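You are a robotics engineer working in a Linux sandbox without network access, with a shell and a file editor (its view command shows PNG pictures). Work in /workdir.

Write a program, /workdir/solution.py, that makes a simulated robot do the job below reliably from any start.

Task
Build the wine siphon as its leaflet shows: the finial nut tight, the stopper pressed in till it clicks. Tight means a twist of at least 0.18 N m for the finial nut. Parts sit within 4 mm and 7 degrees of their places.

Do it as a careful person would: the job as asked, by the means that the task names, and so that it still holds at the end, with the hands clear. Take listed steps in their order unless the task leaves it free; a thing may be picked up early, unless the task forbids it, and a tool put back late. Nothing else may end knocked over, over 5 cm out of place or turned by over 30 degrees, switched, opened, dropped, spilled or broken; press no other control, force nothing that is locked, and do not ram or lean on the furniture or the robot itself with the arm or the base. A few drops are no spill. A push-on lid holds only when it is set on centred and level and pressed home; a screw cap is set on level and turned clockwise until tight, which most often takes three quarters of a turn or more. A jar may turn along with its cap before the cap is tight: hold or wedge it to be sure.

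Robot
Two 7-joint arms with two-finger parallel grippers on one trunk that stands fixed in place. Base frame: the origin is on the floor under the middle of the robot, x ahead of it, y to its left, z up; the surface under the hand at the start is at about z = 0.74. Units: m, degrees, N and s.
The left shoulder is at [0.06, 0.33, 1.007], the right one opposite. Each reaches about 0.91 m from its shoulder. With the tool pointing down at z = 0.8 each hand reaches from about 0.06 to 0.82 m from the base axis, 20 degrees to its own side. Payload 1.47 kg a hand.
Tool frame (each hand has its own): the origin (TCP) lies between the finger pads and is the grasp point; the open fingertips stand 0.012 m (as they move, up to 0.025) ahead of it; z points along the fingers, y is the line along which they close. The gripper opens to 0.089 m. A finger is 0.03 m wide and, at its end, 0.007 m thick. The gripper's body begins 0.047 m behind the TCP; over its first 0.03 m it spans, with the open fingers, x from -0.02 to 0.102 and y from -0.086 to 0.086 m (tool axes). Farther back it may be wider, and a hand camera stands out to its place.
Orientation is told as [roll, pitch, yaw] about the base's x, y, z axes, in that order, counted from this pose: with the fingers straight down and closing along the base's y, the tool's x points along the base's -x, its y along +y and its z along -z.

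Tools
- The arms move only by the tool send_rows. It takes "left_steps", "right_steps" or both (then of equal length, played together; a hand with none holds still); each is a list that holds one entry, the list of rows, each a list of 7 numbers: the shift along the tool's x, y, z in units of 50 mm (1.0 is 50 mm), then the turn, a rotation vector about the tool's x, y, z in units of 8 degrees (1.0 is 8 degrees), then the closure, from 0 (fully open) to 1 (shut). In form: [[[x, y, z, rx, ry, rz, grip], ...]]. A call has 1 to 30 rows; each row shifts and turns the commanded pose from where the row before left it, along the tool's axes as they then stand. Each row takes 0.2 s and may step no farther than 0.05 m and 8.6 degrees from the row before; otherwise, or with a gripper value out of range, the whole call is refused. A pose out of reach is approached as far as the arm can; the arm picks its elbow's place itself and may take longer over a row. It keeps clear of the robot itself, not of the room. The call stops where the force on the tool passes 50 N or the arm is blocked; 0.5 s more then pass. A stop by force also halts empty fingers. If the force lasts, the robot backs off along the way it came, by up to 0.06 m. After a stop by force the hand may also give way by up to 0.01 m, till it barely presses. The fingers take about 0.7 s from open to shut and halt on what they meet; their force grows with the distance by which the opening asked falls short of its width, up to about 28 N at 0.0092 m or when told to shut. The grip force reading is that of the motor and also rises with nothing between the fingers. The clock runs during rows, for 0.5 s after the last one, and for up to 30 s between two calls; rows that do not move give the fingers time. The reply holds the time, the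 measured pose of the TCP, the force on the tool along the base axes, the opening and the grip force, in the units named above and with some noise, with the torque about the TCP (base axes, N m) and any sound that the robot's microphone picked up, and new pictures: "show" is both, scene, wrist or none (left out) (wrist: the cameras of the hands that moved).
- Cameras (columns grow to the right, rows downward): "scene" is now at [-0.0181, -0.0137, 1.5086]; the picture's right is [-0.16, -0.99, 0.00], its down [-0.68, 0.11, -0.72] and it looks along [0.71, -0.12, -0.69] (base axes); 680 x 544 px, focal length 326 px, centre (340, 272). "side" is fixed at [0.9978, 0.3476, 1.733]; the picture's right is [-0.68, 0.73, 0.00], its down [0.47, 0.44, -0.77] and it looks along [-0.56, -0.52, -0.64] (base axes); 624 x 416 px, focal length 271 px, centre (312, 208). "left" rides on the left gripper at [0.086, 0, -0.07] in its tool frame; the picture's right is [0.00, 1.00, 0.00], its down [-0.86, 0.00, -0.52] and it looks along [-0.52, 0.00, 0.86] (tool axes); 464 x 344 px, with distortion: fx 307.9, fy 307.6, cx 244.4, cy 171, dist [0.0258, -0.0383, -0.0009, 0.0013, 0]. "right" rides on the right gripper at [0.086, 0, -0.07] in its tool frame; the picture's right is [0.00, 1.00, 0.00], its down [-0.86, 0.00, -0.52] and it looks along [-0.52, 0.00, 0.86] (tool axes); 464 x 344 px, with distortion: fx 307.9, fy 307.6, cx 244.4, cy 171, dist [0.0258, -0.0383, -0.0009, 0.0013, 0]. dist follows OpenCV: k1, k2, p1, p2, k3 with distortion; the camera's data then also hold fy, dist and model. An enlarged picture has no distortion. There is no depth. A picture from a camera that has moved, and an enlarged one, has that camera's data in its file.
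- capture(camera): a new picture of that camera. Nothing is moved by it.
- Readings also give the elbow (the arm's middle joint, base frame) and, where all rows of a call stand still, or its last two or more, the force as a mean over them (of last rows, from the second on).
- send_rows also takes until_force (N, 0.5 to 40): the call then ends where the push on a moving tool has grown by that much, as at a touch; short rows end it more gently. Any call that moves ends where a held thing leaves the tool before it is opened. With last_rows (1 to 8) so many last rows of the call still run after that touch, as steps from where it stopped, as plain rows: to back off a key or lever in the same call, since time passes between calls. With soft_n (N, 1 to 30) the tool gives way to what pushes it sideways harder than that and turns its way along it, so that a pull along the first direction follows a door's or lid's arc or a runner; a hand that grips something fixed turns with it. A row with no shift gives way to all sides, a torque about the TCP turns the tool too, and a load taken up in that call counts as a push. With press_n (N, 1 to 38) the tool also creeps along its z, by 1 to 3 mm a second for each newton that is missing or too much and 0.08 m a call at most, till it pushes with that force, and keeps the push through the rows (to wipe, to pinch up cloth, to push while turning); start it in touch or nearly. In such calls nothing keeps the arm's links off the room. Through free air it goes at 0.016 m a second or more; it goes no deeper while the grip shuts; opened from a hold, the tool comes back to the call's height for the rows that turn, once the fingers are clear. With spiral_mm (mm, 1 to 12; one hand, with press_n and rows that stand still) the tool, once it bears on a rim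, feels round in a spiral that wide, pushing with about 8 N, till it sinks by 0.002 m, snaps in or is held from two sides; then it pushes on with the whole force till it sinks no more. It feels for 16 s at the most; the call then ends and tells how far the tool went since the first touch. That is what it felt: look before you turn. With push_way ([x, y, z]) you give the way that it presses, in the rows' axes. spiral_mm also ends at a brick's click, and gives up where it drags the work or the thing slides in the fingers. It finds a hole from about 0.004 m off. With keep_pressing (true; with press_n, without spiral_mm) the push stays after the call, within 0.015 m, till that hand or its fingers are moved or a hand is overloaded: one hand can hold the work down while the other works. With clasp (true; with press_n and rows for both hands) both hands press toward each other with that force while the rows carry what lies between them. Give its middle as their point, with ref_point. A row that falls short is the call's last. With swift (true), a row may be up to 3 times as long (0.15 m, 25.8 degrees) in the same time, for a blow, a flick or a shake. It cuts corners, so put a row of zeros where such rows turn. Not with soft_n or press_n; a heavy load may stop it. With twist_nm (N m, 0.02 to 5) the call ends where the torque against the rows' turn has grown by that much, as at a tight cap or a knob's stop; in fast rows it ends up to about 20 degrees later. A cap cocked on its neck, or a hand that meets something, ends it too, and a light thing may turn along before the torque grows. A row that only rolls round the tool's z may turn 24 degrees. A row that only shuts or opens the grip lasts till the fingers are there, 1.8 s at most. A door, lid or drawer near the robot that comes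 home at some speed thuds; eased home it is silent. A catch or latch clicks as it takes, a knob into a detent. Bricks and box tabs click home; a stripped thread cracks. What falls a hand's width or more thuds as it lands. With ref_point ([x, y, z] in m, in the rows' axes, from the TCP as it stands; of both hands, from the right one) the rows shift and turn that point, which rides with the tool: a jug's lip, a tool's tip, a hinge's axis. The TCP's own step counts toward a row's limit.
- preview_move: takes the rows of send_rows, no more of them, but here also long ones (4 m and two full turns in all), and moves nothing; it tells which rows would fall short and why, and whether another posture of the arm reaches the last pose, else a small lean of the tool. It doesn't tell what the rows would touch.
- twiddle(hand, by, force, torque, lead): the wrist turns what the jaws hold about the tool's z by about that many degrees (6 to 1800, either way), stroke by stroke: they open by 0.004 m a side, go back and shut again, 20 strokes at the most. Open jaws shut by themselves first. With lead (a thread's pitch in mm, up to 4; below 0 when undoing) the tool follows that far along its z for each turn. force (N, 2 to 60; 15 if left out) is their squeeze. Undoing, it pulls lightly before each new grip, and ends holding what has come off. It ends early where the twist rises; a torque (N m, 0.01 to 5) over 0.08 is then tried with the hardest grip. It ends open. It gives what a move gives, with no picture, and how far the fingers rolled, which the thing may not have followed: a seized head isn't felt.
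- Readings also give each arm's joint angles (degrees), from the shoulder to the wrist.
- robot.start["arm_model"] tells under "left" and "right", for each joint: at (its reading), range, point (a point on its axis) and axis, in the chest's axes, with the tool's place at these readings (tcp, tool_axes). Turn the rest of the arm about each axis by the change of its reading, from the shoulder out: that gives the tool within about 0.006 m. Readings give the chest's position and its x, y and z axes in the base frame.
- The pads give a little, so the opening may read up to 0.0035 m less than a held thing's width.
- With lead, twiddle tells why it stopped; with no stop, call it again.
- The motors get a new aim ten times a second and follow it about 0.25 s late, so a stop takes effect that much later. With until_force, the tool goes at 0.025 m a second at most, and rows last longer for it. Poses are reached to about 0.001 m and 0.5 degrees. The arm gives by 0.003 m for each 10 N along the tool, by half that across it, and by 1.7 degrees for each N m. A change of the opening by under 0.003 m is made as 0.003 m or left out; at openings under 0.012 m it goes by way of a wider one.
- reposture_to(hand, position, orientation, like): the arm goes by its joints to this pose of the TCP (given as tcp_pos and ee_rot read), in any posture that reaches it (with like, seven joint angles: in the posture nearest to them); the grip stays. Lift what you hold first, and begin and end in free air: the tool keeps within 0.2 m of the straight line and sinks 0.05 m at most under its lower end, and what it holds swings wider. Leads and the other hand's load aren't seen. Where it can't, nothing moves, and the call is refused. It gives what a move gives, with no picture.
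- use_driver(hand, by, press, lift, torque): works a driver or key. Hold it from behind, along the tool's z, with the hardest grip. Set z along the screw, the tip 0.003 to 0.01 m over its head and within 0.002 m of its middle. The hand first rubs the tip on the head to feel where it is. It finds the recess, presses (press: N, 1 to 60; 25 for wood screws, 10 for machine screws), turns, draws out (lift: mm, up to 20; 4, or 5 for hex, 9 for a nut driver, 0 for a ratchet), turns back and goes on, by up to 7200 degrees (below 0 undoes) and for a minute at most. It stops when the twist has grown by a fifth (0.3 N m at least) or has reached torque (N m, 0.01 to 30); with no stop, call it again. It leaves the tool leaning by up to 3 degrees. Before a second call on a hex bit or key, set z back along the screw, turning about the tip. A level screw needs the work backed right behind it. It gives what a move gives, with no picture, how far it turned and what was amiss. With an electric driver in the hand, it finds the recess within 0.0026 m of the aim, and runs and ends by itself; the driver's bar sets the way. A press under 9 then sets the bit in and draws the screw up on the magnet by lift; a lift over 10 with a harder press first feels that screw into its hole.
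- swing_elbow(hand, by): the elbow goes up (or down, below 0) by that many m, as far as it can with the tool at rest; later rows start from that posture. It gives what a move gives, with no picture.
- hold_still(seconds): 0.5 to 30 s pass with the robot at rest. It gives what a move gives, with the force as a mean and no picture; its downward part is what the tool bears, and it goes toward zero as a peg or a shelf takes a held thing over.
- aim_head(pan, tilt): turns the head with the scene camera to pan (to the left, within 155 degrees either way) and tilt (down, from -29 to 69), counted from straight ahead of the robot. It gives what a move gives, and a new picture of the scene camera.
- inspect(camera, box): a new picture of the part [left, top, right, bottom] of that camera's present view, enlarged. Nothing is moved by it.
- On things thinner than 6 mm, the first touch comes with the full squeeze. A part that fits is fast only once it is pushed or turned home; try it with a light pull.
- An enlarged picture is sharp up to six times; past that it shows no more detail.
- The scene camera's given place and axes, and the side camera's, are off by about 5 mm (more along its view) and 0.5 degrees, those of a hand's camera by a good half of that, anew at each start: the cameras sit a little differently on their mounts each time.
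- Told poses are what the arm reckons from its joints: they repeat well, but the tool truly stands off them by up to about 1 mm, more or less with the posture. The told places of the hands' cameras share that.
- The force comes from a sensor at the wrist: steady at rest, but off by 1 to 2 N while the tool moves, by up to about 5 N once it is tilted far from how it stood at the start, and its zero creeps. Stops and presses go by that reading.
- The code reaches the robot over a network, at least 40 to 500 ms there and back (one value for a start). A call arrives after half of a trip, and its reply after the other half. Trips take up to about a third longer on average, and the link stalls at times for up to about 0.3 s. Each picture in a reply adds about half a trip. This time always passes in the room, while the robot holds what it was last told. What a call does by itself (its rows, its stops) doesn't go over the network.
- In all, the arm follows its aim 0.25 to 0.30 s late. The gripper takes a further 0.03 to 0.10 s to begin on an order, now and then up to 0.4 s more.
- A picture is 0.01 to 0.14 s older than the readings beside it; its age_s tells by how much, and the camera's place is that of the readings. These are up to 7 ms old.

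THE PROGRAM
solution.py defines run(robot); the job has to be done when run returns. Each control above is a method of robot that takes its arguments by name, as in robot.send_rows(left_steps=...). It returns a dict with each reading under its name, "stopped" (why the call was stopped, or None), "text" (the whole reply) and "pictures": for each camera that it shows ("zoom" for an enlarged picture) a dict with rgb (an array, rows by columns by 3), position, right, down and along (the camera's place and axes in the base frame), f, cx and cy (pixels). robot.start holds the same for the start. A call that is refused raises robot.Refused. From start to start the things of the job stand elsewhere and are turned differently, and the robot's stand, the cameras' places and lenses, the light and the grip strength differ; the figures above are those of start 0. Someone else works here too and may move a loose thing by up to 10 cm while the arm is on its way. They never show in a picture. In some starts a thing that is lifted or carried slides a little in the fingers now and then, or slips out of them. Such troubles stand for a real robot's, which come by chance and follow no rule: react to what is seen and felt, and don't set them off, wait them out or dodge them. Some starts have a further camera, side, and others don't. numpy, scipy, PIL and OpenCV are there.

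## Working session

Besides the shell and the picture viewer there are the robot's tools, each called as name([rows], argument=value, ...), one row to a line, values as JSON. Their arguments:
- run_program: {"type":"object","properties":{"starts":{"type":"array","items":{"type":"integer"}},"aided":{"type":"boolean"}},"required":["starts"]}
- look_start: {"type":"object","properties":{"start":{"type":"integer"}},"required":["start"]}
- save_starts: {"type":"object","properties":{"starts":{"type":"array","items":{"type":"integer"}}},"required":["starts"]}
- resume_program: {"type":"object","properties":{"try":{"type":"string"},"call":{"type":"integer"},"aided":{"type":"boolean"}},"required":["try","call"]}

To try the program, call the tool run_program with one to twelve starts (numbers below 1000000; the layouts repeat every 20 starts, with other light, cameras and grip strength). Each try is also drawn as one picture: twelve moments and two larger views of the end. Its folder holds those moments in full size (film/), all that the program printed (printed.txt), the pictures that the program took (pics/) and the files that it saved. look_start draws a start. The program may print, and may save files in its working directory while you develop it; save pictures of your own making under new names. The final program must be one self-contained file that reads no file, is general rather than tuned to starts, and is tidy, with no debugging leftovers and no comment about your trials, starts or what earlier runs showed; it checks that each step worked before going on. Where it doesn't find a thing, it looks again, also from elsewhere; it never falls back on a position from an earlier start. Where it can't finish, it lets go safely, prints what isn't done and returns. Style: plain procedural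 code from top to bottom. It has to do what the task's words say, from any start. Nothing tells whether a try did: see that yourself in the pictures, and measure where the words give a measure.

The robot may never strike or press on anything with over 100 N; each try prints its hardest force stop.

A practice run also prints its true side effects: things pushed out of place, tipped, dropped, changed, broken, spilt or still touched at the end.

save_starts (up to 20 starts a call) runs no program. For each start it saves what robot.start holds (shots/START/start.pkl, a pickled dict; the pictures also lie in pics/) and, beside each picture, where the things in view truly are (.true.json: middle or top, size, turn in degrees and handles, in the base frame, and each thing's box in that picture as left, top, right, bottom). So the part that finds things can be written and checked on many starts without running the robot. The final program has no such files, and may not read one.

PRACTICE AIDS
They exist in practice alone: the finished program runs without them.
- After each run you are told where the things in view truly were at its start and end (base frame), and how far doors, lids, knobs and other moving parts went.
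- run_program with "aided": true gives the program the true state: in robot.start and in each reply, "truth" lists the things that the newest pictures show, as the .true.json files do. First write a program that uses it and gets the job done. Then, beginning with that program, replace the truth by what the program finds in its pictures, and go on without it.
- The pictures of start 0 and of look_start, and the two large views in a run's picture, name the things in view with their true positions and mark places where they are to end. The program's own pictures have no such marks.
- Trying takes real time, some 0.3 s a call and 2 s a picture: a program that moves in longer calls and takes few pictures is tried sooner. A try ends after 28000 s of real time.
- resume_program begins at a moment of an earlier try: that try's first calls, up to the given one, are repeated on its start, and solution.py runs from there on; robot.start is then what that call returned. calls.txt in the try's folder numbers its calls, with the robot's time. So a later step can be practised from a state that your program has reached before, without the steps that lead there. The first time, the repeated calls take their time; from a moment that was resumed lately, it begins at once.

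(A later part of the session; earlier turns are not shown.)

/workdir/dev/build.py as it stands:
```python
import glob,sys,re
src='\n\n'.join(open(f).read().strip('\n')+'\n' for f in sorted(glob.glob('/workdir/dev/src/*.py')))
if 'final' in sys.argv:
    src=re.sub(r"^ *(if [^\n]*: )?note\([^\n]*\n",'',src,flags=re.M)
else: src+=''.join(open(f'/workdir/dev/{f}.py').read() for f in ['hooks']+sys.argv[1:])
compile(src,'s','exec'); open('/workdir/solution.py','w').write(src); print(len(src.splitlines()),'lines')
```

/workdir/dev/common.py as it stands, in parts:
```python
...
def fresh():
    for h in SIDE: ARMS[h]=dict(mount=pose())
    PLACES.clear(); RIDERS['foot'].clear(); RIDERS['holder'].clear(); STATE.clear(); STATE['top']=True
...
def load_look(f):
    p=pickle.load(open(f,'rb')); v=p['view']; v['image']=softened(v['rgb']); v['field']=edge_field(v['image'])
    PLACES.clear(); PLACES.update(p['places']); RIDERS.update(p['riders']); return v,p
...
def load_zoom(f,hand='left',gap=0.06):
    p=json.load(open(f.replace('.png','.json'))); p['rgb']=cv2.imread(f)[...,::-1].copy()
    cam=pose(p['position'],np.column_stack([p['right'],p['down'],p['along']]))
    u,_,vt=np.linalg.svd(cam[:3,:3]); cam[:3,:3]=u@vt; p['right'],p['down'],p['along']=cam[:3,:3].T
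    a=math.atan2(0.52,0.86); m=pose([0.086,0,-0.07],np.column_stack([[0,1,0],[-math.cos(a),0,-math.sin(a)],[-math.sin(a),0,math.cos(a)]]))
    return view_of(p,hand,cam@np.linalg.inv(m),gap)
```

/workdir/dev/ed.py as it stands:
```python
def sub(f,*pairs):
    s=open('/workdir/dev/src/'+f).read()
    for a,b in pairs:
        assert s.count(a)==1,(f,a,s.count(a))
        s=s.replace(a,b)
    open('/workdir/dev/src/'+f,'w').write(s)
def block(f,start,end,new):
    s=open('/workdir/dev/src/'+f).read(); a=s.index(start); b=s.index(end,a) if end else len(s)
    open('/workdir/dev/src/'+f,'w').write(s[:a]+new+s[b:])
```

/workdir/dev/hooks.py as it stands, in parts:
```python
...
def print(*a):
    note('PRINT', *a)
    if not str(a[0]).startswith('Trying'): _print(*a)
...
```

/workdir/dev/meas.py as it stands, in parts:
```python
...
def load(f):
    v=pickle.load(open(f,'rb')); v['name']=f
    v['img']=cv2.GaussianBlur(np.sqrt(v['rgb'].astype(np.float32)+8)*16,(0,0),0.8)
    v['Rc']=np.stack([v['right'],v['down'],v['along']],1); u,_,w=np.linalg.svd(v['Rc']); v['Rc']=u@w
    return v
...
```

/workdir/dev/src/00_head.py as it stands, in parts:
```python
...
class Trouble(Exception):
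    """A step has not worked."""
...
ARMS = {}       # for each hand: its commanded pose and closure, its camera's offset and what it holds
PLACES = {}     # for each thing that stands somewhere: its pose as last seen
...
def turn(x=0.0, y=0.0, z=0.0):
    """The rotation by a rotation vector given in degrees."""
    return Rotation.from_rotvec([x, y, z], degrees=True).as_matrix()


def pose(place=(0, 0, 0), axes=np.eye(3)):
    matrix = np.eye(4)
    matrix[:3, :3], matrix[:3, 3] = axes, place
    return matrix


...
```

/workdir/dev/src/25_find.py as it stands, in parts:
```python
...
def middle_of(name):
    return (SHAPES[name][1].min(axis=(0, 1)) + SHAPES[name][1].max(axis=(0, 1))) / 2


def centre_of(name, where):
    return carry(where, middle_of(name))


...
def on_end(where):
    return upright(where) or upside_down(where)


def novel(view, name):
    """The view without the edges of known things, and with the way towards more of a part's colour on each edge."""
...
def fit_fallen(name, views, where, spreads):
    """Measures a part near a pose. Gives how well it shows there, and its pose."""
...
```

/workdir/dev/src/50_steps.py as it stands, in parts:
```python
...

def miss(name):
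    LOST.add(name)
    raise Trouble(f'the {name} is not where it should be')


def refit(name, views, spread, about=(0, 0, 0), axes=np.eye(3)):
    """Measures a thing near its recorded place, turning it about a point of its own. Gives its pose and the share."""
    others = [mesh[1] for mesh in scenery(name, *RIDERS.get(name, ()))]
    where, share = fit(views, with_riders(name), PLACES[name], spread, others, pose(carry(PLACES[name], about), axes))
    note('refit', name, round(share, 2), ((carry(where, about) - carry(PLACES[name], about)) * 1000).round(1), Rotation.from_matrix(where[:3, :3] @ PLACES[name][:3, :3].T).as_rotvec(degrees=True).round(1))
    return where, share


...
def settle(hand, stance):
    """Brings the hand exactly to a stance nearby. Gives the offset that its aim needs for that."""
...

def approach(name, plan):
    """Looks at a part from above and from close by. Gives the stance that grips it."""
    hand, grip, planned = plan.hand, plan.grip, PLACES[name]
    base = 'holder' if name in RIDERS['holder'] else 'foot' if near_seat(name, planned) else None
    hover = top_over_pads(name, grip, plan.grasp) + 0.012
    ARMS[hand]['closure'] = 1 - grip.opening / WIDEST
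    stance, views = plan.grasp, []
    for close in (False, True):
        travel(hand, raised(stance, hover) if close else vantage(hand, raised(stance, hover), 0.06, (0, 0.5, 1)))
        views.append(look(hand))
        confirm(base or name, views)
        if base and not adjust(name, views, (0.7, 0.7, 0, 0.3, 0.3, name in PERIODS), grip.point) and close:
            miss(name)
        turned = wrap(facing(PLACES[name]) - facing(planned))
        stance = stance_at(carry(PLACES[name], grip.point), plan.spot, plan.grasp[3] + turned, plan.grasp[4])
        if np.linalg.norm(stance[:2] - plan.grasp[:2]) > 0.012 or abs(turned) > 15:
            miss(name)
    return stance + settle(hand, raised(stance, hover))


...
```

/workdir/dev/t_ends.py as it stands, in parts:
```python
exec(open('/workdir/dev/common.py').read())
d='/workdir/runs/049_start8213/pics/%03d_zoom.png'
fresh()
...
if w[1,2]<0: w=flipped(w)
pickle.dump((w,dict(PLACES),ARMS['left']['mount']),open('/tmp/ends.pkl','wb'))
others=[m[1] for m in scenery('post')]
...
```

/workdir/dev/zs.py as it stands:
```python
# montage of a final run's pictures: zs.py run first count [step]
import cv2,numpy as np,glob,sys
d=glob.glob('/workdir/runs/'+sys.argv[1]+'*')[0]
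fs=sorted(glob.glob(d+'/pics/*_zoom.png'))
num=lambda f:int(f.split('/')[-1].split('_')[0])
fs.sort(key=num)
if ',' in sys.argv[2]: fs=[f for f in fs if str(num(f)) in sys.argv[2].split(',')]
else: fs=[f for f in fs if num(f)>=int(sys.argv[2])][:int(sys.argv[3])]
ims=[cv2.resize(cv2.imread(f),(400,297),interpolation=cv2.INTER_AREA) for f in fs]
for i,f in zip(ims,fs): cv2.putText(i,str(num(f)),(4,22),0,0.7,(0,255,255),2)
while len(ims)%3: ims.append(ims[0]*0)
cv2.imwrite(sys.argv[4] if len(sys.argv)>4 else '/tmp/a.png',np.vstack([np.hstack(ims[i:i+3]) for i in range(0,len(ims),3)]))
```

View /tmp/a.png

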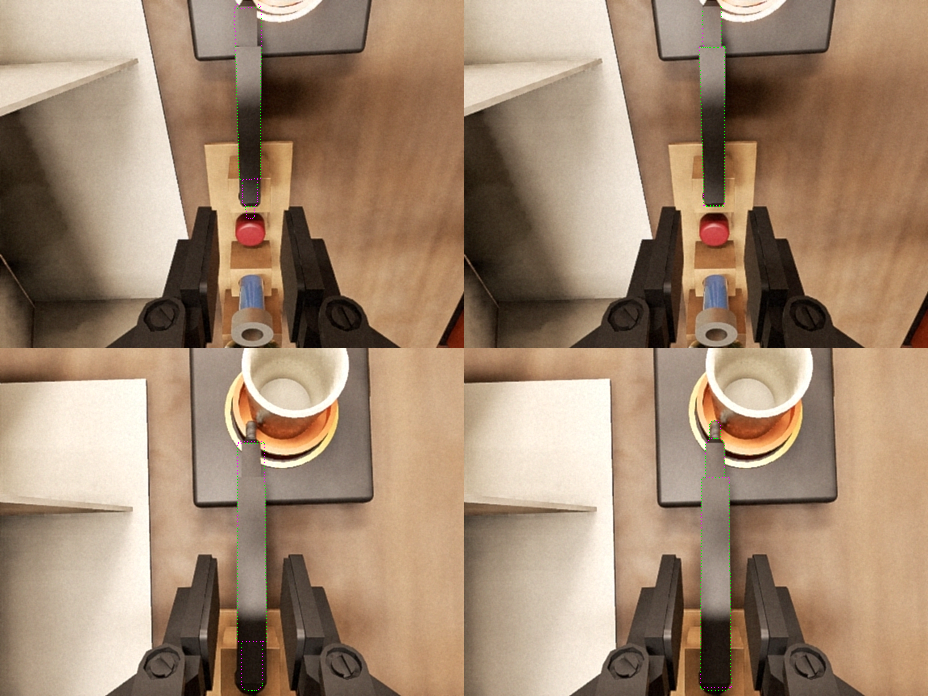

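```bash
cd /workdir/dev; python3 - <<'E'
from ed import *
sub('50_steps.py',
("""def approach(name, plan):
""",'''def check_ends(name, views):
    """Makes sure that a lying part whose ends are much alike has not been seen the wrong way round."""
    seen, middle, fits = PLACES[name], middle_of(name), []
    for guess in (seen, seen @ pose(2 * middle, turn(x=180))):
        PLACES[name] = guess
        fits.append(refit(name, views, (2, 2, 9, 4, 4, 2), middle, guess[:3, :3]))
    (_, share), (other, other_share) = fits
    if other_share > share + 0.07:
        PLACES[name] = other
        raise Trouble(f'the {name} lies the other way round')
    PLACES[name] = seen


def approach(name, plan):
'''),
("""            miss(name)
    return stance + settle(""","""            miss(name)
    if name == 'post' and not on_end(planned):
        check_ends(name, views)
    return stance + settle("""))
E
cat > t_ends2.py <<'E'
exec(open('/workdir/dev/common.py').read())
import re
LOG=[]
def note(*a): LOG.append(a[2] if a[0]=='refit' else None)
def trial(tag,views,w):
    PLACES['post']=w; LOG.clear()
    try: check_ends('post',views); r='kept'
    except Trouble: r='FLIP'
    print(tag,r,LOG,centre_of('post',PLACES['post']).round(3),PLACES['post'][:3,2].round(2),flush=True)
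fresh(); w,P,ARMS['left']['mount']=pickle.load(open('/tmp/ends.pkl','rb')); PLACES.update(P)
d='/workdir/runs/049_start8213/pics/%03d_zoom.png'
views=[load_zoom(d%n,'left',0.034) for n in (157,159)]
for t in (89,90,84):
    trial('wrong %d'%t,views,pose([0.651,0.093,0.782],turn(z=88)@turn(y=t))@pose(-middle_of('post')))
trial('right',views,PLACES['post'])
n=0
for log in sorted(glob.glob('/workdir/runs/*/log.txt'))[::-1]:
    for m in re.finditer(r' L(\d+) gripped post',open(log).read()):
        k=int(m.group(1)); f=log.replace('log.txt','v%03d.pkl')
        if not os.path.exists(f%k): continue
        try: views=[load_look(f%j)[0] for j in (k-1,k)]
        except Exception as e: continue
        w=PLACES['post']
        if on_end(w): continue
        tag=log.split('/')[3]+' L%d'%k
        trial(tag+' right',views,w); trial(tag+' wrong',views,w@pose([0,0,0.124],turn(x=180))); n+=1
    if n>9: break
E
time timeout 170 python3 t_ends2.py
```

```text
wrong 89 kept [0.57, 0.63] [0.65 0.09 0.78] [0.03 1.   0.02]
wrong 90 FLIP [0.56, 0.7] [0.65 0.08 0.78] [-0.03 -1.   -0.05]
wrong 84 kept [0.66, 0.72] [0.65 0.09 0.78] [0.03 0.99 0.1 ]
right FLIP [0.66, 0.74] [0.65 0.08 0.78] [-0.03 -0.99 -0.13]
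021_start127 L58 right kept [0.76, 0.57] [0.48 0.2  0.75] [0.81 0.58 0.  ]
021_start127 L58 wrong FLIP [0.53, 0.75] [0.49 0.2  0.75] [ 0.81  0.58 -0.01]
021_start127 L72 right kept [0.76, 0.47] [0.46 0.18 0.75] [0.88 0.48 0.  ]
021_start127 L72 wrong FLIP [0.52, 0.76] [0.47 0.18 0.75] [ 0.88  0.48 -0.01]
021_start126 L40 right kept [0.8, 0.59] [0.58 0.07 0.75] [-0.95  0.31 -0.  ]
021_start126 L40 wrong FLIP [0.65, 0.8] [0.58 0.07 0.75] [-0.95  0.31  0.  ]
real	0m11.471s
user	0m12.420s
sys	0m0.413s
```

```bash
cd /workdir/dev; python3 - <<'E'
from ed import *
block('50_steps.py','def check_ends','def approach','''def check_ends(name, views):
    """Makes sure that a lying part whose ends are much alike has not been seen the wrong way round."""
    views, spreads = [novel(view, name) for view in views], [(7, 7, 3, 5, 5, 5), (3, 3, 3, 4, 4, 4), (1, 1, 1, 2, 2, 2)]
    guesses = [PLACES[name] @ pose([0, 0, length], turn(x=180)) for length in (0.135, 0.123)]
    merit, other = max((fit_fallen(name, views, guess, spreads) for guess in guesses), key=lambda result: result[0])
    note('refit', 0, (round(merit, 2), round(fit_fallen(name, views, PLACES[name], spreads)[0], 2)))
    if merit > fit_fallen(name, views, PLACES[name], spreads)[0] + 0.05:
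        PLACES[name] = other
        raise Trouble(f'the {name} lies the other way round')


''')
E
sed -i 's/for t in (89,90,84):/for t in (89,90,84,89,90,93):/' t_ends2.py; sed -i "s/^trial('right',views,PLACES\['post'\])/for _ in range(3): trial('right',views,PLACES['post'])/" t_ends2.py; time timeout 170 python3 t_ends2.py
```

```text
wrong 89 FLIP [(np.float32(1.12), np.float32(0.9))] [0.65 0.08 0.78] [-0.03 -0.99 -0.13]
wrong 90 FLIP [(np.float32(1.12), np.float32(0.91))] [0.65 0.08 0.78] [-0.03 -0.99 -0.13]
wrong 84 FLIP [(np.float32(1.12), np.float32(0.96))] [0.65 0.08 0.78] [-0.03 -0.99 -0.13]
wrong 89 FLIP [(np.float32(1.12), np.float32(1.05))] [0.65 0.08 0.78] [-0.03 -0.99 -0.13]
wrong 90 FLIP [(np.float32(1.12), np.float32(0.91))] [0.65 0.08 0.78] [-0.03 -0.99 -0.13]
wrong 93 FLIP [(np.float32(1.07), np.float32(0.87))] [0.65 0.08 0.78] [-0.03 -1.   -0.06]
right kept [(np.float32(1.04), np.float32(1.12))] [0.65 0.08 0.78] [-0.03 -1.   -0.06]
right kept [(np.float32(0.85), np.float32(1.07))] [0.65 0.08 0.78] [-0.03 -1.   -0.06]
right kept [(np.float32(1.03), np.float32(1.07))] [0.65 0.08 0.78] [-0.03 -1.   -0.06]
021_start127 L58 right kept [(np.float32(0.85), np.float32(1.11))] [0.48 0.2  0.75] [0.81 0.58 0.  ]
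021_start127 L58 wrong FLIP [(np.float32(1.11), 0.0)] [0.49 0.2  0.75] [ 0.81  0.58 -0.01]
021_start127 L72 right kept [(np.float32(0.71), np.float32(1.13))] [0.46 0.18 0.75] [0.88 0.48 0.  ]
021_start127 L72 wrong FLIP [(np.float32(1.13), 0.0)] [0.47 0.18 0.75] [ 0.88  0.48 -0.01]
021_start126 L40 right kept [(np.float32(1.42), np.float32(1.39))] [0.58 0.07 0.75] [-0.95  0.31 -0.  ]
021_start126 L40 wrong FLIP [(np.float32(1.39), np.float32(1.13))] [0.58 0.07 0.75] [-0.95  0.31  0.  ]
real	0m26.849s
user	0m45.826s
sys	0m0.297s
```

```bash
cd /workdir/dev; python3 - <<'E'
from ed import *
block('50_steps.py','def check_ends','def approach','''def check_ends(views):
    """Makes sure that the lying post, whose ends are much alike, has not been seen the wrong way round."""
    seen, fits = PLACES['post'], []
    for guess in (seen, *(seen @ pose([0, 0, length], turn(x=180)) for length in (0.135, 0.123))):
        PLACES['post'] = guess
        for spread in ((3, 3, 5, 5, 5, 3), (2, 2, 3, 3, 3, 2), (1, 1, 1, 1, 1, 1)):
            PLACES['post'], share = refit('post', views, spread, middle_of('post'), guess[:3, :3])
        fits.append((share, PLACES['post']))
    share, PLACES['post'] = max(fits, key=lambda result: result[0])
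    if share > fits[0][0] + 0.05:
        raise Trouble('the post lies the other way round')
    PLACES['post'] = seen


''')
sub('50_steps.py',("check_ends(name, views)\n","check_ends(views)\n"))
E
sed -i "s/check_ends('post',views)/check_ends(views)/; s/r,LOG,/r,LOG[2::3],/" t_ends2.py; time timeout 170 python3 t_ends2.py
```

```text
wrong 89 FLIP [0.54, 0.58, 0.7] [0.65 0.08 0.78] [-0.03 -1.   -0.05]
wrong 90 FLIP [0.56, 0.59, 0.7] [0.65 0.08 0.78] [-0.03 -1.   -0.05]
wrong 84 FLIP [0.56, 0.6, 0.75] [0.65 0.08 0.78] [-0.03 -0.99 -0.13]
wrong 89 FLIP [0.54, 0.59, 0.74] [0.65 0.08 0.78] [-0.03 -0.99 -0.12]
wrong 90 FLIP [0.58, 0.59, 0.74] [0.65 0.08 0.78] [-0.03 -0.99 -0.12]
wrong 93 FLIP [0.59, 0.59, 0.7] [0.65 0.08 0.78] [-0.03 -1.   -0.05]
right kept [0.7, 0.55, 0.56] [0.65 0.08 0.78] [-0.03 -1.   -0.05]
right kept [0.69, 0.56, 0.56] [0.65 0.08 0.78] [-0.03 -1.   -0.05]
right kept [0.75, 0.6, 0.57] [0.65 0.08 0.78] [-0.03 -1.   -0.05]
021_start127 L58 right kept [0.75, 0.55, 0.55] [0.48 0.2  0.75] [0.81 0.58 0.  ]
021_start127 L58 wrong FLIP [0.55, 0.62, 0.75] [0.49 0.2  0.75] [ 0.81  0.58 -0.01]
021_start127 L72 right kept [0.77, 0.47, 0.57] [0.46 0.18 0.75] [0.88 0.48 0.  ]
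021_start127 L72 wrong FLIP [0.57, 0.77, 0.77] [0.47 0.18 0.75] [ 0.88  0.48 -0.01]
021_start126 L40 right kept [0.79, 0.58, 0.59] [0.58 0.07 0.75] [-0.95  0.31 -0.  ]
021_start126 L40 wrong FLIP [0.58, 0.79, 0.8] [0.58 0.07 0.75] [-0.95  0.31  0.  ]
real	0m21.908s
user	0m35.509s
sys	0m0.645s
```

```bash
cd /workdir/dev; python3 build.py final; python3 lint.py; awk 'length>120' /workdir/solution.py; grep -c "note(" /workdir/solution.py; cp /workdir/solution.py keep/final_050.py; rm -rf keep/src_050; cp -r src keep/src_050; diff keep/final_049.py keep/final_050.py
```

```text
1883 lines
unused top ['run']
0
1357a1358,1371
> def check_ends(views):
>     """Makes sure that the lying post, whose ends are much alike, has not been seen the wrong way round."""
>     seen, fits = PLACES['post'], []
>     for guess in (seen, *(seen @ pose([0, 0, length], turn(x=180)) for length in (0.135, 0.123))):
>         PLACES['post'] = guess
>         for spread in ((3, 3, 5, 5, 5, 3), (2, 2, 3, 3, 3, 2), (1, 1, 1, 1, 1, 1)):
>             PLACES['post'], share = refit('post', views, spread, middle_of('post'), guess[:3, :3])
>         fits.append((share, PLACES['post']))
>     share, PLACES['post'] = max(fits, key=lambda result: result[0])
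>     if share > fits[0][0] + 0.05:
>         raise Trouble('the post lies the other way round')
>     PLACES['post'] = seen
> 
> 
1374a1389,1390
>     if name == 'post' and not on_end(planned):
>         check_ends(views)
```

run_program(starts=[8213,9303,9304,9305,9307,9308,9309,9310,9311,9313,9316,9320])

```text
start 8213: the program ran to its end; ended at 806 s after 302 calls; force stops 0; side effects: none; picture: runs/050_start8213/film.png
truly, at the start (base frame, m): copper drip dish middle [0.517, -0.016, 0.747], turned -135.0 degrees; stoneware tasting cup middle [0.497, 0.148, 0.764], turned -34.0 degrees; square iron post middle [0.653, 0.145, 0.813], turned -92.0 degrees; ring arm middle [0.673, -0.293, 0.746], turned -61.0 degrees; iron vine leaf middle [0.514, -0.2, 0.746], turned 18.0 degrees; cork ring middle [0.497, -0.337, 0.749], turned 166.0 degrees; siphon flask middle [0.658, 0.32, 0.823], turned 88.0 degrees; ice tube middle [0.656, 0.24, 0.786], turned 88.0 degrees; finial nut middle [0.601, -0.182, 0.753], turned -174.0 degrees; tube stopper middle [0.654, 0.193, 0.757], turned 88.0 degrees; parts holder middle [0.656, 0.238, 0.768], turned -92.0 degrees; siphon foot middle [0.63, -0.04, 0.768], turned -90.0 degrees
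truly, at the end (base frame, m): copper drip dish middle [0.63, 0.001, 0.763], turned -136.0 degrees; stoneware tasting cup middle [0.629, -0.001, 0.784], turned -35.0 degrees; square iron post middle [0.63, -0.089, 0.824], turned -90.0 degrees; ring arm middle [0.63, -0.033, 0.863], turned -90.0 degrees; iron vine leaf middle [0.63, -0.114, 0.876], turned -90.0 degrees; cork ring middle [0.63, 0.0, 0.87], turned -164.0 degrees; siphon flask middle [0.631, 0.0, 0.906], turned 47.0 degrees; ice tube middle [0.63, 0.0, 0.954], turned 46.0 degrees; finial nut middle [0.63, -0.088, 0.899], turned -36.0 degrees; tube stopper middle [0.63, 0.0, 0.998], turned 106.0 degrees
The siphon is built.

start 9303: the program ran to its end; ended at 818 s after 315 calls; force stops 0; side effects: none; picture: runs/050_start9303/film.png
truly, at the start (base frame, m): copper drip dish middle [0.381, 0.071, 0.747], turned 30.0 degrees; stoneware tasting cup middle [0.402, -0.162, 0.764], turned 94.0 degrees; square iron post middle [0.519, 0.073, 0.813], turned -84.0 degrees; ring arm middle [0.548, -0.387, 0.746], turned -73.0 degrees; iron vine leaf middle [0.543, -0.555, 0.746], turned 26.0 degrees; cork ring middle [0.407, -0.534, 0.749], turned -161.0 degrees; siphon flask middle [0.501, 0.247, 0.823], turned 96.0 degrees; ice tube middle [0.509, 0.167, 0.786], turned 96.0 degrees; finial nut middle [0.421, -0.268, 0.753], turned -107.0 degrees; tube stopper middle [0.514, 0.12, 0.757], turned 96.0 degrees; parts holder middle [0.509, 0.165, 0.768], turned -84.0 degrees; siphon foot middle [0.53, -0.14, 0.768], turned -90.0 degrees; tap leaflet middle [0.711, 0.08, 0.873], turned 90.0 degrees; siphon leaflet middle [0.74, -0.391, 0.873], turned -90.0 degrees
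truly, at the end (base frame, m): copper drip dish middle [0.53, -0.1, 0.763], turned 30.0 degrees; stoneware tasting cup middle [0.53, -0.1, 0.784], turned 95.0 degrees; square iron post middle [0.53, -0.189, 0.824], turned -90.0 degrees; ring arm middle [0.531, -0.133, 0.863], turned -91.0 degrees; iron vine leaf middle [0.53, -0.214, 0.876], turned -91.0 degrees; cork ring middle [0.531, -0.099, 0.87], turned -130.0 degrees; siphon flask middle [0.531, -0.1, 0.906], turned 64.0 degrees; ice tube middle [0.53, -0.099, 0.954], turned 90.0 degrees; finial nut middle [0.53, -0.188, 0.899], turned -109.0 degrees; tube stopper middle [0.531, -0.099, 0.998], turned 105.0 degrees; parts holder middle [0.509, 0.165, 0.768], turned -84.0 degrees
The siphon is built.

start 9304: the program ran to its end; ended at 799 s after 303 calls; force stops 0; side effects: none; picture: runs/050_start9304/film.png
truly, at the start (base frame, m): copper drip dish middle [0.415, 0.24, 0.747], turned -102.0 degrees; stoneware tasting cup middle [0.458, 0.054, 0.764], turned -5.0 degrees; square iron post middle [0.54, 0.121, 0.813], turned -90.0 degrees; ring arm middle [0.59, -0.491, 0.746], turned -57.0 degrees; iron vine leaf middle [0.365, -0.385, 0.746], turned 93.0 degrees; cork ring middle [0.496, -0.28, 0.749], turned -49.0 degrees; siphon flask middle [0.541, 0.296, 0.823], turned 90.0 degrees; ice tube middle [0.54, 0.216, 0.786], turned 90.0 degrees; finial nut middle [0.488, -0.411, 0.753], turned -80.0 degrees; tube stopper middle [0.54, 0.169, 0.757], turned 90.0 degrees; parts holder middle [0.54, 0.213, 0.768], turned -90.0 degrees; siphon foot middle [0.53, -0.09, 0.768], turned -90.0 degrees; tap leaflet middle [0.711, 0.13, 0.873], turned 90.0 degrees; siphon leaflet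 middle [0.796, -0.33, 0.873], turned -90.0 degrees
truly, at the end (base frame, m): copper drip dish middle [0.531, -0.049, 0.763], turned -117.0 degrees; stoneware tasting cup middle [0.53, -0.05, 0.784], turned -5.0 degrees; square iron post middle [0.53, -0.139, 0.824], turned -90.0 degrees; ring arm middle [0.53, -0.083, 0.863], turned -90.0 degrees; iron vine leaf middle [0.53, -0.164, 0.876], turned -91.0 degrees; cork ring middle [0.53, -0.05, 0.87], turned -49.0 degrees; siphon flask middle [0.531, -0.05, 0.906], turned 75.0 degrees; ice tube middle [0.53, -0.05, 0.954], turned 60.0 degrees; finial nut middle [0.53, -0.138, 0.899], turned -91.0 degrees; tube stopper middle [0.531, -0.05, 0.998], turned 74.0 degrees; parts holder middle [0.54, 0.213, 0.768], turned -90.0 degrees; basket pin middle [0.585, -0.62, 0.769], turned 90.0 degrees
The siphon is built.

start 9305: the program ran to its end; ended at 760 s after 308 calls; force stops 0; side effects: none; picture: runs/050_start9305/film.png
truly, at the start (base frame, m): copper drip dish middle [0.537, 0.154, 0.747], turned -25.0 degrees; stoneware tasting cup middle [0.534, 0.268, 0.764], turned 179.0 degrees; square iron post middle [0.698, 0.052, 0.813], turned -89.0 degrees; ring arm middle [0.615, -0.289, 0.746], turned -84.0 degrees; iron vine leaf middle [0.571, 0.061, 0.746], turned 166.0 degrees; cork ring middle [0.582, -0.523, 0.749], turned 50.0 degrees; siphon flask middle [0.695, 0.227, 0.823], turned 91.0 degrees; ice tube middle [0.696, 0.147, 0.786], turned 91.0 degrees; finial nut middle [0.548, -0.398, 0.753], turned -71.0 degrees; tube stopper middle [0.697, 0.1, 0.757], turned 91.0 degrees; parts holder middle [0.696, 0.144, 0.768], turned -89.0 degrees; siphon foot middle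 [0.68, -0.09, 0.768], turned -90.0 degrees
truly, at the end (base frame, m): copper drip dish middle [0.68, -0.05, 0.763], turned -40.0 degrees; stoneware tasting cup middle [0.679, -0.051, 0.784], turned 149.0 degrees; square iron post middle [0.68, -0.139, 0.824], turned -90.0 degrees; ring arm middle [0.681, -0.083, 0.863], turned -91.0 degrees; iron vine leaf middle [0.68, -0.164, 0.876], turned -90.0 degrees; cork ring middle [0.681, -0.05, 0.87], turned 4.0 degrees; siphon flask middle [0.681, -0.051, 0.906], turned 45.0 degrees; ice tube middle [0.682, -0.052, 0.954], turned 121.0 degrees; finial nut middle [0.68, -0.138, 0.899], turned -106.0 degrees; tube stopper middle [0.682, -0.052, 0.998], turned 119.0 degrees
The siphon is built.

start 9307: the program ran to its end; ended at 1143 s after 366 calls; force stops 0; side effects: none; picture: runs/050_start9307/film.png
truly, at the start (base frame, m): copper drip dish middle [0.364, 0.183, 0.747], turned 178.0 degrees; stoneware tasting cup middle [0.373, 0.431, 0.764], turned -46.0 degrees; square iron post middle [0.488, 0.257, 0.813], turned -85.0 degrees; ring arm middle [0.478, -0.161, 0.746], turned -114.0 degrees; iron vine leaf middle [0.368, -0.336, 0.746], turned 34.0 degrees; cork ring middle [0.336, -0.033, 0.749], turned -18.0 degrees; siphon flask middle [0.472, 0.431, 0.823], turned 95.0 degrees; ice tube middle [0.479, 0.351, 0.786], turned 95.0 degrees; finial nut middle [0.369, -0.219, 0.753], turned 63.0 degrees; tube stopper middle [0.484, 0.304, 0.757], turned 95.0 degrees; siphon leaflet middle [0.681, -0.188, 0.873], turned -89.0 degrees; siphon foot middle [0.48, 0.06, 0.768], turned -90.0 degrees; parts holder middle [0.479, 0.349, 0.768], turned -85.0 degrees; tap leaflet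 middle [0.661, 0.28, 0.873], turned 90.0 degrees
truly, at the end (base frame, m): copper drip dish middle [0.48, 0.1, 0.763], turned 177.0 degrees; stoneware tasting cup middle [0.481, 0.101, 0.784], turned -121.0 degrees; square iron post middle [0.48, 0.011, 0.824], turned -90.0 degrees; ring arm middle [0.481, 0.066, 0.863], turned -90.0 degrees; iron vine leaf middle [0.48, -0.014, 0.876], turned -90.0 degrees; cork ring middle [0.48, 0.1, 0.87], turned -33.0 degrees; siphon flask middle [0.481, 0.099, 0.906], turned 100.0 degrees; ice tube middle [0.48, 0.1, 0.954], turned 90.0 degrees; finial nut middle [0.48, 0.012, 0.899], turned 106.0 degrees; tube stopper middle [0.48, 0.1, 0.998], turned 59.0 degrees; parts holder middle [0.479, 0.349, 0.768], turned -85.0 degrees; basket pin middle [0.535, -0.47, 0.769], turned 90.0 degrees; basket pin middle [0.535, -0.52, 0.769], turned 90.0 degrees; pin block middle [0.535, -0.495, 0.751], turned 90.0 degrees; spindle wing nut middle [0.535, -0.62, 0.752], turned 90.0 degrees; tap leaflet middle [0.661, 0.28, 0.873], turned 90.0 degrees
Trying again, as the dish is not where it should be.
Trying again, as the right hand was stopped: stopped in row 12 (right hand): the held thing left the tool; the commanded pose is now the measured one.
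Trying again, as the left hand was stopped: stopped in row 8 (left hand): the held thing left the tool; the commanded pose is now the measured one.
The siphon is built.

start 9308: the program ran to its end; ended at 799 s after 294 calls; force stops 0; side effects: none; picture: runs/050_start9308/film.png
truly, at the start (base frame, m): copper drip dish middle [0.475, 0.184, 0.747], turned 78.0 degrees; stoneware tasting cup middle [0.461, 0.001, 0.764], turned -71.0 degrees; square iron post middle [0.596, 0.074, 0.813], turned -93.0 degrees; ring arm middle [0.549, -0.323, 0.746], turned -70.0 degrees; iron vine leaf middle [0.452, -0.559, 0.746], turned 106.0 degrees; cork ring middle [0.428, -0.43, 0.749], turned -114.0 degrees; siphon flask middle [0.605, 0.249, 0.823], turned 87.0 degrees; ice tube middle [0.601, 0.169, 0.786], turned 87.0 degrees; finial nut middle [0.427, -0.293, 0.753], turned -79.0 degrees; tube stopper middle [0.599, 0.122, 0.757], turned 87.0 degrees; parts holder middle [0.601, 0.166, 0.768], turned -93.0 degrees; siphon foot middle [0.58, -0.09, 0.768], turned -90.0 degrees; tap leaflet middle [0.761, 0.13, 0.873], turned 90.0 degrees; siphon leaflet middle [0.799, -0.347, 0.873], turned -92.0 degrees
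truly, at the end (base frame, m): copper drip dish middle [0.581, -0.051, 0.763], turned 77.0 degrees; stoneware tasting cup middle [0.578, -0.05, 0.784], turned -74.0 degrees; square iron post middle [0.58, -0.139, 0.824], turned -90.0 degrees; ring arm middle [0.58, -0.083, 0.863], turned -90.0 degrees; iron vine leaf middle [0.579, -0.164, 0.876], turned -91.0 degrees; cork ring middle [0.58, -0.05, 0.87], turned -94.0 degrees; siphon flask middle [0.58, -0.051, 0.906], turned 45.0 degrees; ice tube middle [0.58, -0.05, 0.954], turned 45.0 degrees; finial nut middle [0.58, -0.138, 0.899], turned -104.0 degrees; tube stopper middle [0.58, -0.05, 0.998], turned 91.0 degrees
The siphon is built.

start 9309: the program ran to its end; ended at 946 s after 403 calls; force stops 0; side effects: none; picture: runs/050_start9309/film.png
truly, at the start (base frame, m): copper drip dish middle [0.521, 0.071, 0.747], turned 114.0 degrees; stoneware tasting cup middle [0.495, -0.028, 0.764], turned -160.0 degrees; square iron post middle [0.618, 0.18, 0.813], turned -68.0 degrees; ring arm middle [0.614, -0.317, 0.746], turned -82.0 degrees; iron vine leaf middle [0.493, -0.118, 0.746], turned 39.0 degrees; cork ring middle [0.495, -0.417, 0.749], turned -141.0 degrees; siphon flask middle [0.554, 0.343, 0.823], turned 112.0 degrees; ice tube middle [0.583, 0.268, 0.786], turned 112.0 degrees; finial nut middle [0.635, -0.196, 0.753], turned -15.0 degrees; tube stopper middle [0.601, 0.225, 0.757], turned 112.0 degrees; parts holder middle [0.584, 0.266, 0.768], turned -68.0 degrees; siphon foot middle [0.63, -0.04, 0.768], turned -90.0 degrees; tap leaflet middle [0.811, 0.18, 0.873], turned 90.0 degrees
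truly, at the end (base frame, m): copper drip dish middle [0.629, 0.001, 0.763], turned 115.0 degrees; stoneware tasting cup middle [0.629, 0.0, 0.784], turned -161.0 degrees; square iron post middle [0.63, -0.089, 0.824], turned -90.0 degrees; ring arm middle [0.63, -0.034, 0.863], turned -91.0 degrees; iron vine leaf middle [0.63, -0.114, 0.876], turned -91.0 degrees; cork ring middle [0.63, 0.0, 0.87], turned -110.0 degrees; siphon flask middle [0.629, 0.0, 0.906], turned 75.0 degrees; ice tube middle [0.63, -0.001, 0.954], turned 60.0 degrees; finial nut middle [0.63, -0.088, 0.899], turned -74.0 degrees; tube stopper middle [0.629, 0.0, 0.998], turned 135.0 degrees; parts holder middle [0.584, 0.266, 0.768], turned -68.0 degrees
Trying again, as the dish is not where it should be.
The siphon is built.

start 9310: the program ran to its end; ended at 780 s after 322 calls; force stops 0; side effects: none; picture: runs/050_start9310/film.png
truly, at the start (base frame, m): copper drip dish middle [0.366, -0.031, 0.747], turned 85.0 degrees; stoneware tasting cup middle [0.378, 0.297, 0.764], turned 28.0 degrees; square iron post middle [0.464, 0.073, 0.813], turned -96.0 degrees; ring arm middle [0.437, -0.318, 0.746], turned 36.0 degrees; iron vine leaf middle [0.35, -0.158, 0.746], turned -102.0 degrees; cork ring middle [0.435, -0.472, 0.749], turned 77.0 degrees; siphon flask middle [0.483, 0.247, 0.823], turned 84.0 degrees; ice tube middle [0.474, 0.168, 0.786], turned 84.0 degrees; finial nut middle [0.512, -0.47, 0.753], turned -151.0 degrees; tube stopper middle [0.469, 0.121, 0.757], turned 84.0 degrees; parts holder middle [0.474, 0.165, 0.768], turned -96.0 degrees; tap leaflet middle [0.661, 0.13, 0.873], turned 90.0 degrees; siphon foot middle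 [0.48, -0.09, 0.768], turned -90.0 degrees; siphon leaflet middle [0.679, -0.341, 0.873], turned -89.0 degrees
truly, at the end (base frame, m): copper drip dish middle [0.48, -0.05, 0.763], turned 85.0 degrees; stoneware tasting cup middle [0.479, -0.05, 0.784], turned 28.0 degrees; square iron post middle [0.48, -0.139, 0.824], turned -90.0 degrees; ring arm middle [0.48, -0.083, 0.863], turned -91.0 degrees; iron vine leaf middle [0.48, -0.164, 0.876], turned -91.0 degrees; cork ring middle [0.48, -0.05, 0.87], turned 122.0 degrees; siphon flask middle [0.48, -0.051, 0.906], turned 75.0 degrees; ice tube middle [0.479, -0.05, 0.954], turned 74.0 degrees; finial nut middle [0.48, -0.138, 0.899], turned -125.0 degrees; tube stopper middle [0.479, -0.05, 0.998], turned 44.0 degrees; basket pin middle [0.535, -0.62, 0.769], turned 90.0 degrees; parts holder middle [0.474, 0.165, 0.768], turned -96.0 degrees; siphon leaflet middle [0.679, -0.341, 0.873], turned -89.0 degrees; basket pin middle [0.535, -0.67, 0.769], turned 90.0 degrees; pin block middle [0.535, -0.645, 0.751], turned 90.0 degrees
The siphon is built.

start 9311: the program ran to its end; ended at 744 s after 299 calls; force stops 0; side effects: none; picture: runs/050_start9311/film.png
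truly, at the start (base frame, m): copper drip dish middle [0.437, 0.116, 0.747], turned -175.0 degrees; stoneware tasting cup middle [0.372, 0.204, 0.764], turned -111.0 degrees; square iron post middle [0.546, 0.07, 0.813], turned -88.0 degrees; ring arm middle [0.436, -0.296, 0.746], turned -97.0 degrees; iron vine leaf middle [0.373, -0.012, 0.746], turned 175.0 degrees; cork ring middle [0.481, -0.503, 0.749], turned -129.0 degrees; siphon flask middle [0.54, 0.245, 0.823], turned 92.0 degrees; ice tube middle [0.542, 0.165, 0.786], turned 92.0 degrees; finial nut middle [0.43, -0.157, 0.753], turned 67.0 degrees; tube stopper middle [0.544, 0.118, 0.757], turned 92.0 degrees; siphon foot middle [0.53, -0.09, 0.768], turned -90.0 degrees; parts holder middle [0.543, 0.163, 0.768], turned -88.0 degrees; tap leaflet middle [0.711, 0.13, 0.873], turned 90.0 degrees; siphon leaflet middle [0.794, -0.336, 0.873], turned -88.0 degrees
truly, at the end (base frame, m): copper drip dish middle [0.53, -0.05, 0.763], turned -176.0 degrees; stoneware tasting cup middle [0.53, -0.051, 0.784], turned -111.0 degrees; square iron post middle [0.53, -0.139, 0.824], turned -90.0 degrees; ring arm middle [0.53, -0.083, 0.863], turned -90.0 degrees; iron vine leaf middle [0.529, -0.164, 0.876], turned -91.0 degrees; cork ring middle [0.53, -0.05, 0.87], turned -83.0 degrees; siphon flask middle [0.529, -0.05, 0.906], turned 90.0 degrees; ice tube middle [0.53, -0.05, 0.954], turned 75.0 degrees; finial nut middle [0.529, -0.138, 0.899], turned 106.0 degrees; tube stopper middle [0.529, -0.049, 0.998], turned 45.0 degrees; basket pin middle [0.585, -0.62, 0.769], turned 90.0 degrees; parts holder middle [0.542, 0.163, 0.768], turned -88.0 degrees
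The siphon is built.

start 9313: the program ran to its end; ended at 1049 s after 461 calls; force stops 0; side effects: none; picture: runs/050_start9313/film.png
truly, at the start (base frame, m): copper drip dish middle [0.517, -0.016, 0.747], turned -135.0 degrees; stoneware tasting cup middle [0.497, 0.148, 0.764], turned -34.0 degrees; square iron post middle [0.653, 0.145, 0.813], turned -92.0 degrees; ring arm middle [0.673, -0.293, 0.746], turned -61.0 degrees; iron vine leaf middle [0.514, -0.2, 0.746], turned 18.0 degrees; cork ring middle [0.497, -0.337, 0.749], turned 166.0 degrees; siphon flask middle [0.658, 0.32, 0.823], turned 88.0 degrees; ice tube middle [0.656, 0.24, 0.786], turned 88.0 degrees; finial nut middle [0.601, -0.182, 0.753], turned -174.0 degrees; tube stopper middle [0.654, 0.193, 0.757], turned 88.0 degrees; parts holder middle [0.656, 0.238, 0.768], turned -92.0 degrees; siphon foot middle [0.63, -0.04, 0.768], turned -90.0 degrees; tap leaflet middle [0.811, 0.18, 0.873], turned 90.0 degrees
truly, at the end (base frame, m): copper drip dish middle [0.63, -0.001, 0.763], turned -135.0 degrees; stoneware tasting cup middle [0.629, 0.0, 0.784], turned -35.0 degrees; square iron post middle [0.63, -0.089, 0.824], turned -90.0 degrees; ring arm middle [0.63, -0.033, 0.863], turned -90.0 degrees; iron vine leaf middle [0.63, -0.114, 0.876], turned -91.0 degrees; cork ring middle [0.63, 0.0, 0.87], turned -121.0 degrees; siphon flask middle [0.63, -0.001, 0.906], turned 59.0 degrees; ice tube middle [0.63, -0.002, 0.954], turned 45.0 degrees; finial nut middle [0.631, -0.088, 0.899], turned -86.0 degrees; tube stopper middle [0.63, -0.001, 0.998], turned 105.0 degrees
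Trying again, as the right hand was stopped: stopped in row 10 (right hand): the held thing left the tool; the commanded pose is now the measured one.
Trying again, as the cork does not go into its place.
The siphon is built.

start 9316: the program ran to its end; ended at 800 s after 320 calls; force stops 0; side effects: none; picture: runs/050_start9316/film.png
truly, at the start (base frame, m): copper drip dish middle [0.365, 0.309, 0.747], turned -164.0 degrees; stoneware tasting cup middle [0.344, -0.078, 0.764], turned -164.0 degrees; square iron post middle [0.474, 0.148, 0.813], turned -95.0 degrees; ring arm middle [0.468, -0.331, 0.746], turned -158.0 degrees; iron vine leaf middle [0.352, 0.113, 0.746], turned -160.0 degrees; cork ring middle [0.405, -0.201, 0.749], turned -134.0 degrees; siphon flask middle [0.49, 0.322, 0.823], turned 85.0 degrees; ice tube middle [0.483, 0.242, 0.786], turned 85.0 degrees; finial nut middle [0.326, -0.248, 0.753], turned 46.0 degrees; tube stopper middle [0.479, 0.195, 0.757], turned 85.0 degrees; parts holder middle [0.482, 0.24, 0.768], turned -95.0 degrees; siphon foot middle [0.48, -0.04, 0.768], turned -90.0 degrees; tap leaflet middle [0.661, 0.18, 0.873], turned 90.0 degrees; siphon leaflet middle [0.695, -0.277, 0.873], turned -101.0 degrees
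truly, at the end (base frame, m): copper drip dish middle [0.479, 0.0, 0.763], turned -164.0 degrees; stoneware tasting cup middle [0.479, 0.001, 0.784], turned -165.0 degrees; square iron post middle [0.48, -0.089, 0.824], turned -90.0 degrees; ring arm middle [0.481, -0.033, 0.863], turned -90.0 degrees; iron vine leaf middle [0.479, -0.114, 0.876], turned -91.0 degrees; cork ring middle [0.481, 0.0, 0.87], turned -133.0 degrees; siphon flask middle [0.481, -0.001, 0.906], turned 61.0 degrees; ice tube middle [0.48, 0.0, 0.954], turned 76.0 degrees; finial nut middle [0.48, -0.088, 0.899], turned -93.0 degrees; tube stopper middle [0.48, 0.001, 0.998], turned 45.0 degrees; parts holder middle [0.482, 0.24, 0.768], turned -95.0 degrees; basket pin middle [0.535, -0.57, 0.769], turned 90.0 degrees; basket pin middle [0.535, -0.62, 0.769], turned 90.0 degrees; pin block middle [0.535, -0.595, 0.751], turned 90.0 degrees
The siphon is built.

start 9320: the program ran to its end; ended at 941 s after 344 calls; force stops 0; side effects: none; picture: runs/050_start9320/film.png
truly, at the start (base frame, m): copper drip dish middle [0.495, -0.07, 0.747], turned -24.0 degrees; stoneware tasting cup middle [0.498, 0.073, 0.764], turned 38.0 degrees; square iron post middle [0.633, 0.108, 0.813], turned -96.0 degrees; ring arm middle [0.644, -0.285, 0.746], turned 11.0 degrees; iron vine leaf middle [0.508, -0.331, 0.746], turned 18.0 degrees; cork ring middle [0.671, -0.467, 0.749], turned -94.0 degrees; siphon flask middle [0.65, 0.282, 0.823], turned 84.0 degrees; ice tube middle [0.642, 0.202, 0.786], turned 84.0 degrees; finial nut middle [0.503, -0.183, 0.753], turned -90.0 degrees; tube stopper middle [0.637, 0.156, 0.757], turned 84.0 degrees; siphon foot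 middle [0.63, -0.09, 0.768], turned -90.0 degrees
truly, at the end (base frame, m): copper drip dish middle [0.63, -0.05, 0.763], turned -24.0 degrees; stoneware tasting cup middle [0.629, -0.049, 0.784], turned 39.0 degrees; square iron post middle [0.63, -0.139, 0.824], turned -90.0 degrees; ring arm middle [0.631, -0.083, 0.863], turned -90.0 degrees; iron vine leaf middle [0.631, -0.164, 0.876], turned -91.0 degrees; siphon flask middle [0.632, -0.05, 0.906], turned 31.0 degrees; ice tube middle [0.632, -0.05, 0.954], turned 45.0 degrees; finial nut middle [0.631, -0.138, 0.899], turned -105.0 degrees; tube stopper middle [0.632, -0.049, 0.998], turned 15.0 degrees
Trying again, as the right hand was stopped: stopped in row 18 (right hand): the held thing left the tool; the commanded pose is now the measured one.
The siphon is built.
```

```bash
cd /workdir/dev; cmp /workdir/solution.py keep/final_050.py && echo "solution.py is the validated build"; cmp /workdir/solution.py /workdir/runs/050_start9320/solution.py && echo "same as in the run"; grep -nE "open\(|pickle|truth|import " /workdir/solution.py; ls /workdir/runs/050_start9313/pics | grep zoom.png | tr '\n' ' ' | sed 's/_zoom.png//g'; echo; grep -n twiddle /workdir/runs/050_start9313/calls.txt; grep -nE "#" /workdir/solution.py | grep -v -- "-----" | cut -c1-150
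```

```text
solution.py is the validated build
same as in the run
7:import itertools
8:import math
9:from collections import namedtuple
11:import cv2
12:import numpy as np
13:from numpy.lib.stride_tricks import sliding_window_view
14:from scipy import fft
15:from scipy.spatial.transform import Rotation
008 011 014 017 021 023 027 030 036 038 051 054 056 060 062 070 077 081 084 093 103 109 111 119 121 130 135 137 146 148 155 158 160 168 171 179 183 185 193 195 204 207 209 216 218 227 230 232 242 244 265 268 270 277 279 286 288 297 299 336 339 391 393 400 402 410 416 418 424 426 440 444 446 453 455 468 471 473 482 484 508 
215:215 483.5 s twiddle
217:217 520.2 s twiddle
219:219 557.0 s twiddle
221:221 593.9 s twiddle
223:223 612.9 s twiddle
24:STATE = {}      # the robot, its newest reply, the map of the table and how the present step has gone
25:ARMS = {}       # for each hand: its commanded pose and closure, its camera's offset and what it holds
26:PLACES = {}     # for each thing that stands somewhere: its pose as last seen
27:RIDERS = {'foot': [], 'holder': []}     # the parts that are built, and those that wait in the holder
28:LOST = set()    # the things that are no longer where they were seen
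148:# The tilts at which a part comes to rest.
155:# Weights for the logarithms of red, green and blue, whose sum is about 1 higher on a part than on wood.
177:# In the leaflet's order. The arm's weight leans the post a little.
189:DROOPS = {'arm': pose([0, 0, 0.001], turn(y=4.2)), 'leaf': pose([0, 0, 0.004], turn(y=13))}    # until the nut is tight
191:SHALLOW = ('dish', 'cup')       # These are not guided into place if they fall, and are then set anew.
197:# The first grip is the usual one. The others free a part that has fallen into a tight place.
208:# For a part that lies upside down: the grip, the tilt at which it is let go, and the height that the hand needs then.
216:SEEN = 0.35     # the share of a thing's edges that has to show for it to count as seen
420:SHADE = np.array([0.042, -0.056])   # how the wood's tint changes in a shadow
627:TILE = 64       # the width in voxels of the patch that is searched at a time
1282:                if name in OVERTURNS and found[2] < TABLE + 0.05:       # Only a close look tells which way up it is.
1416:    # The pads centre the part, turn its axis into their plane and lie flat on its faces.
1468:        if arm['holds'] == 'arm' and slack < short < depth / 2:     # Its hub binds on the post if its ring hangs low.
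1496:    if name == 'arm':       # Its ring may sag in the fingers.
1586:    merit[margins < (0.07 if overturned(name) and not on_end(rest) else 0.03)] = -math.inf     # Room to topple.
1804:        LOST.add('cup')     # It may have been struck, and under the arm it will be out of reach.
```

```bash
cd /workdir/dev; python3 zs.py 050_start9313 168,171,209,268,270,277,279,288,299,339,391,402,410,455,508
```

```text
(no output)
```

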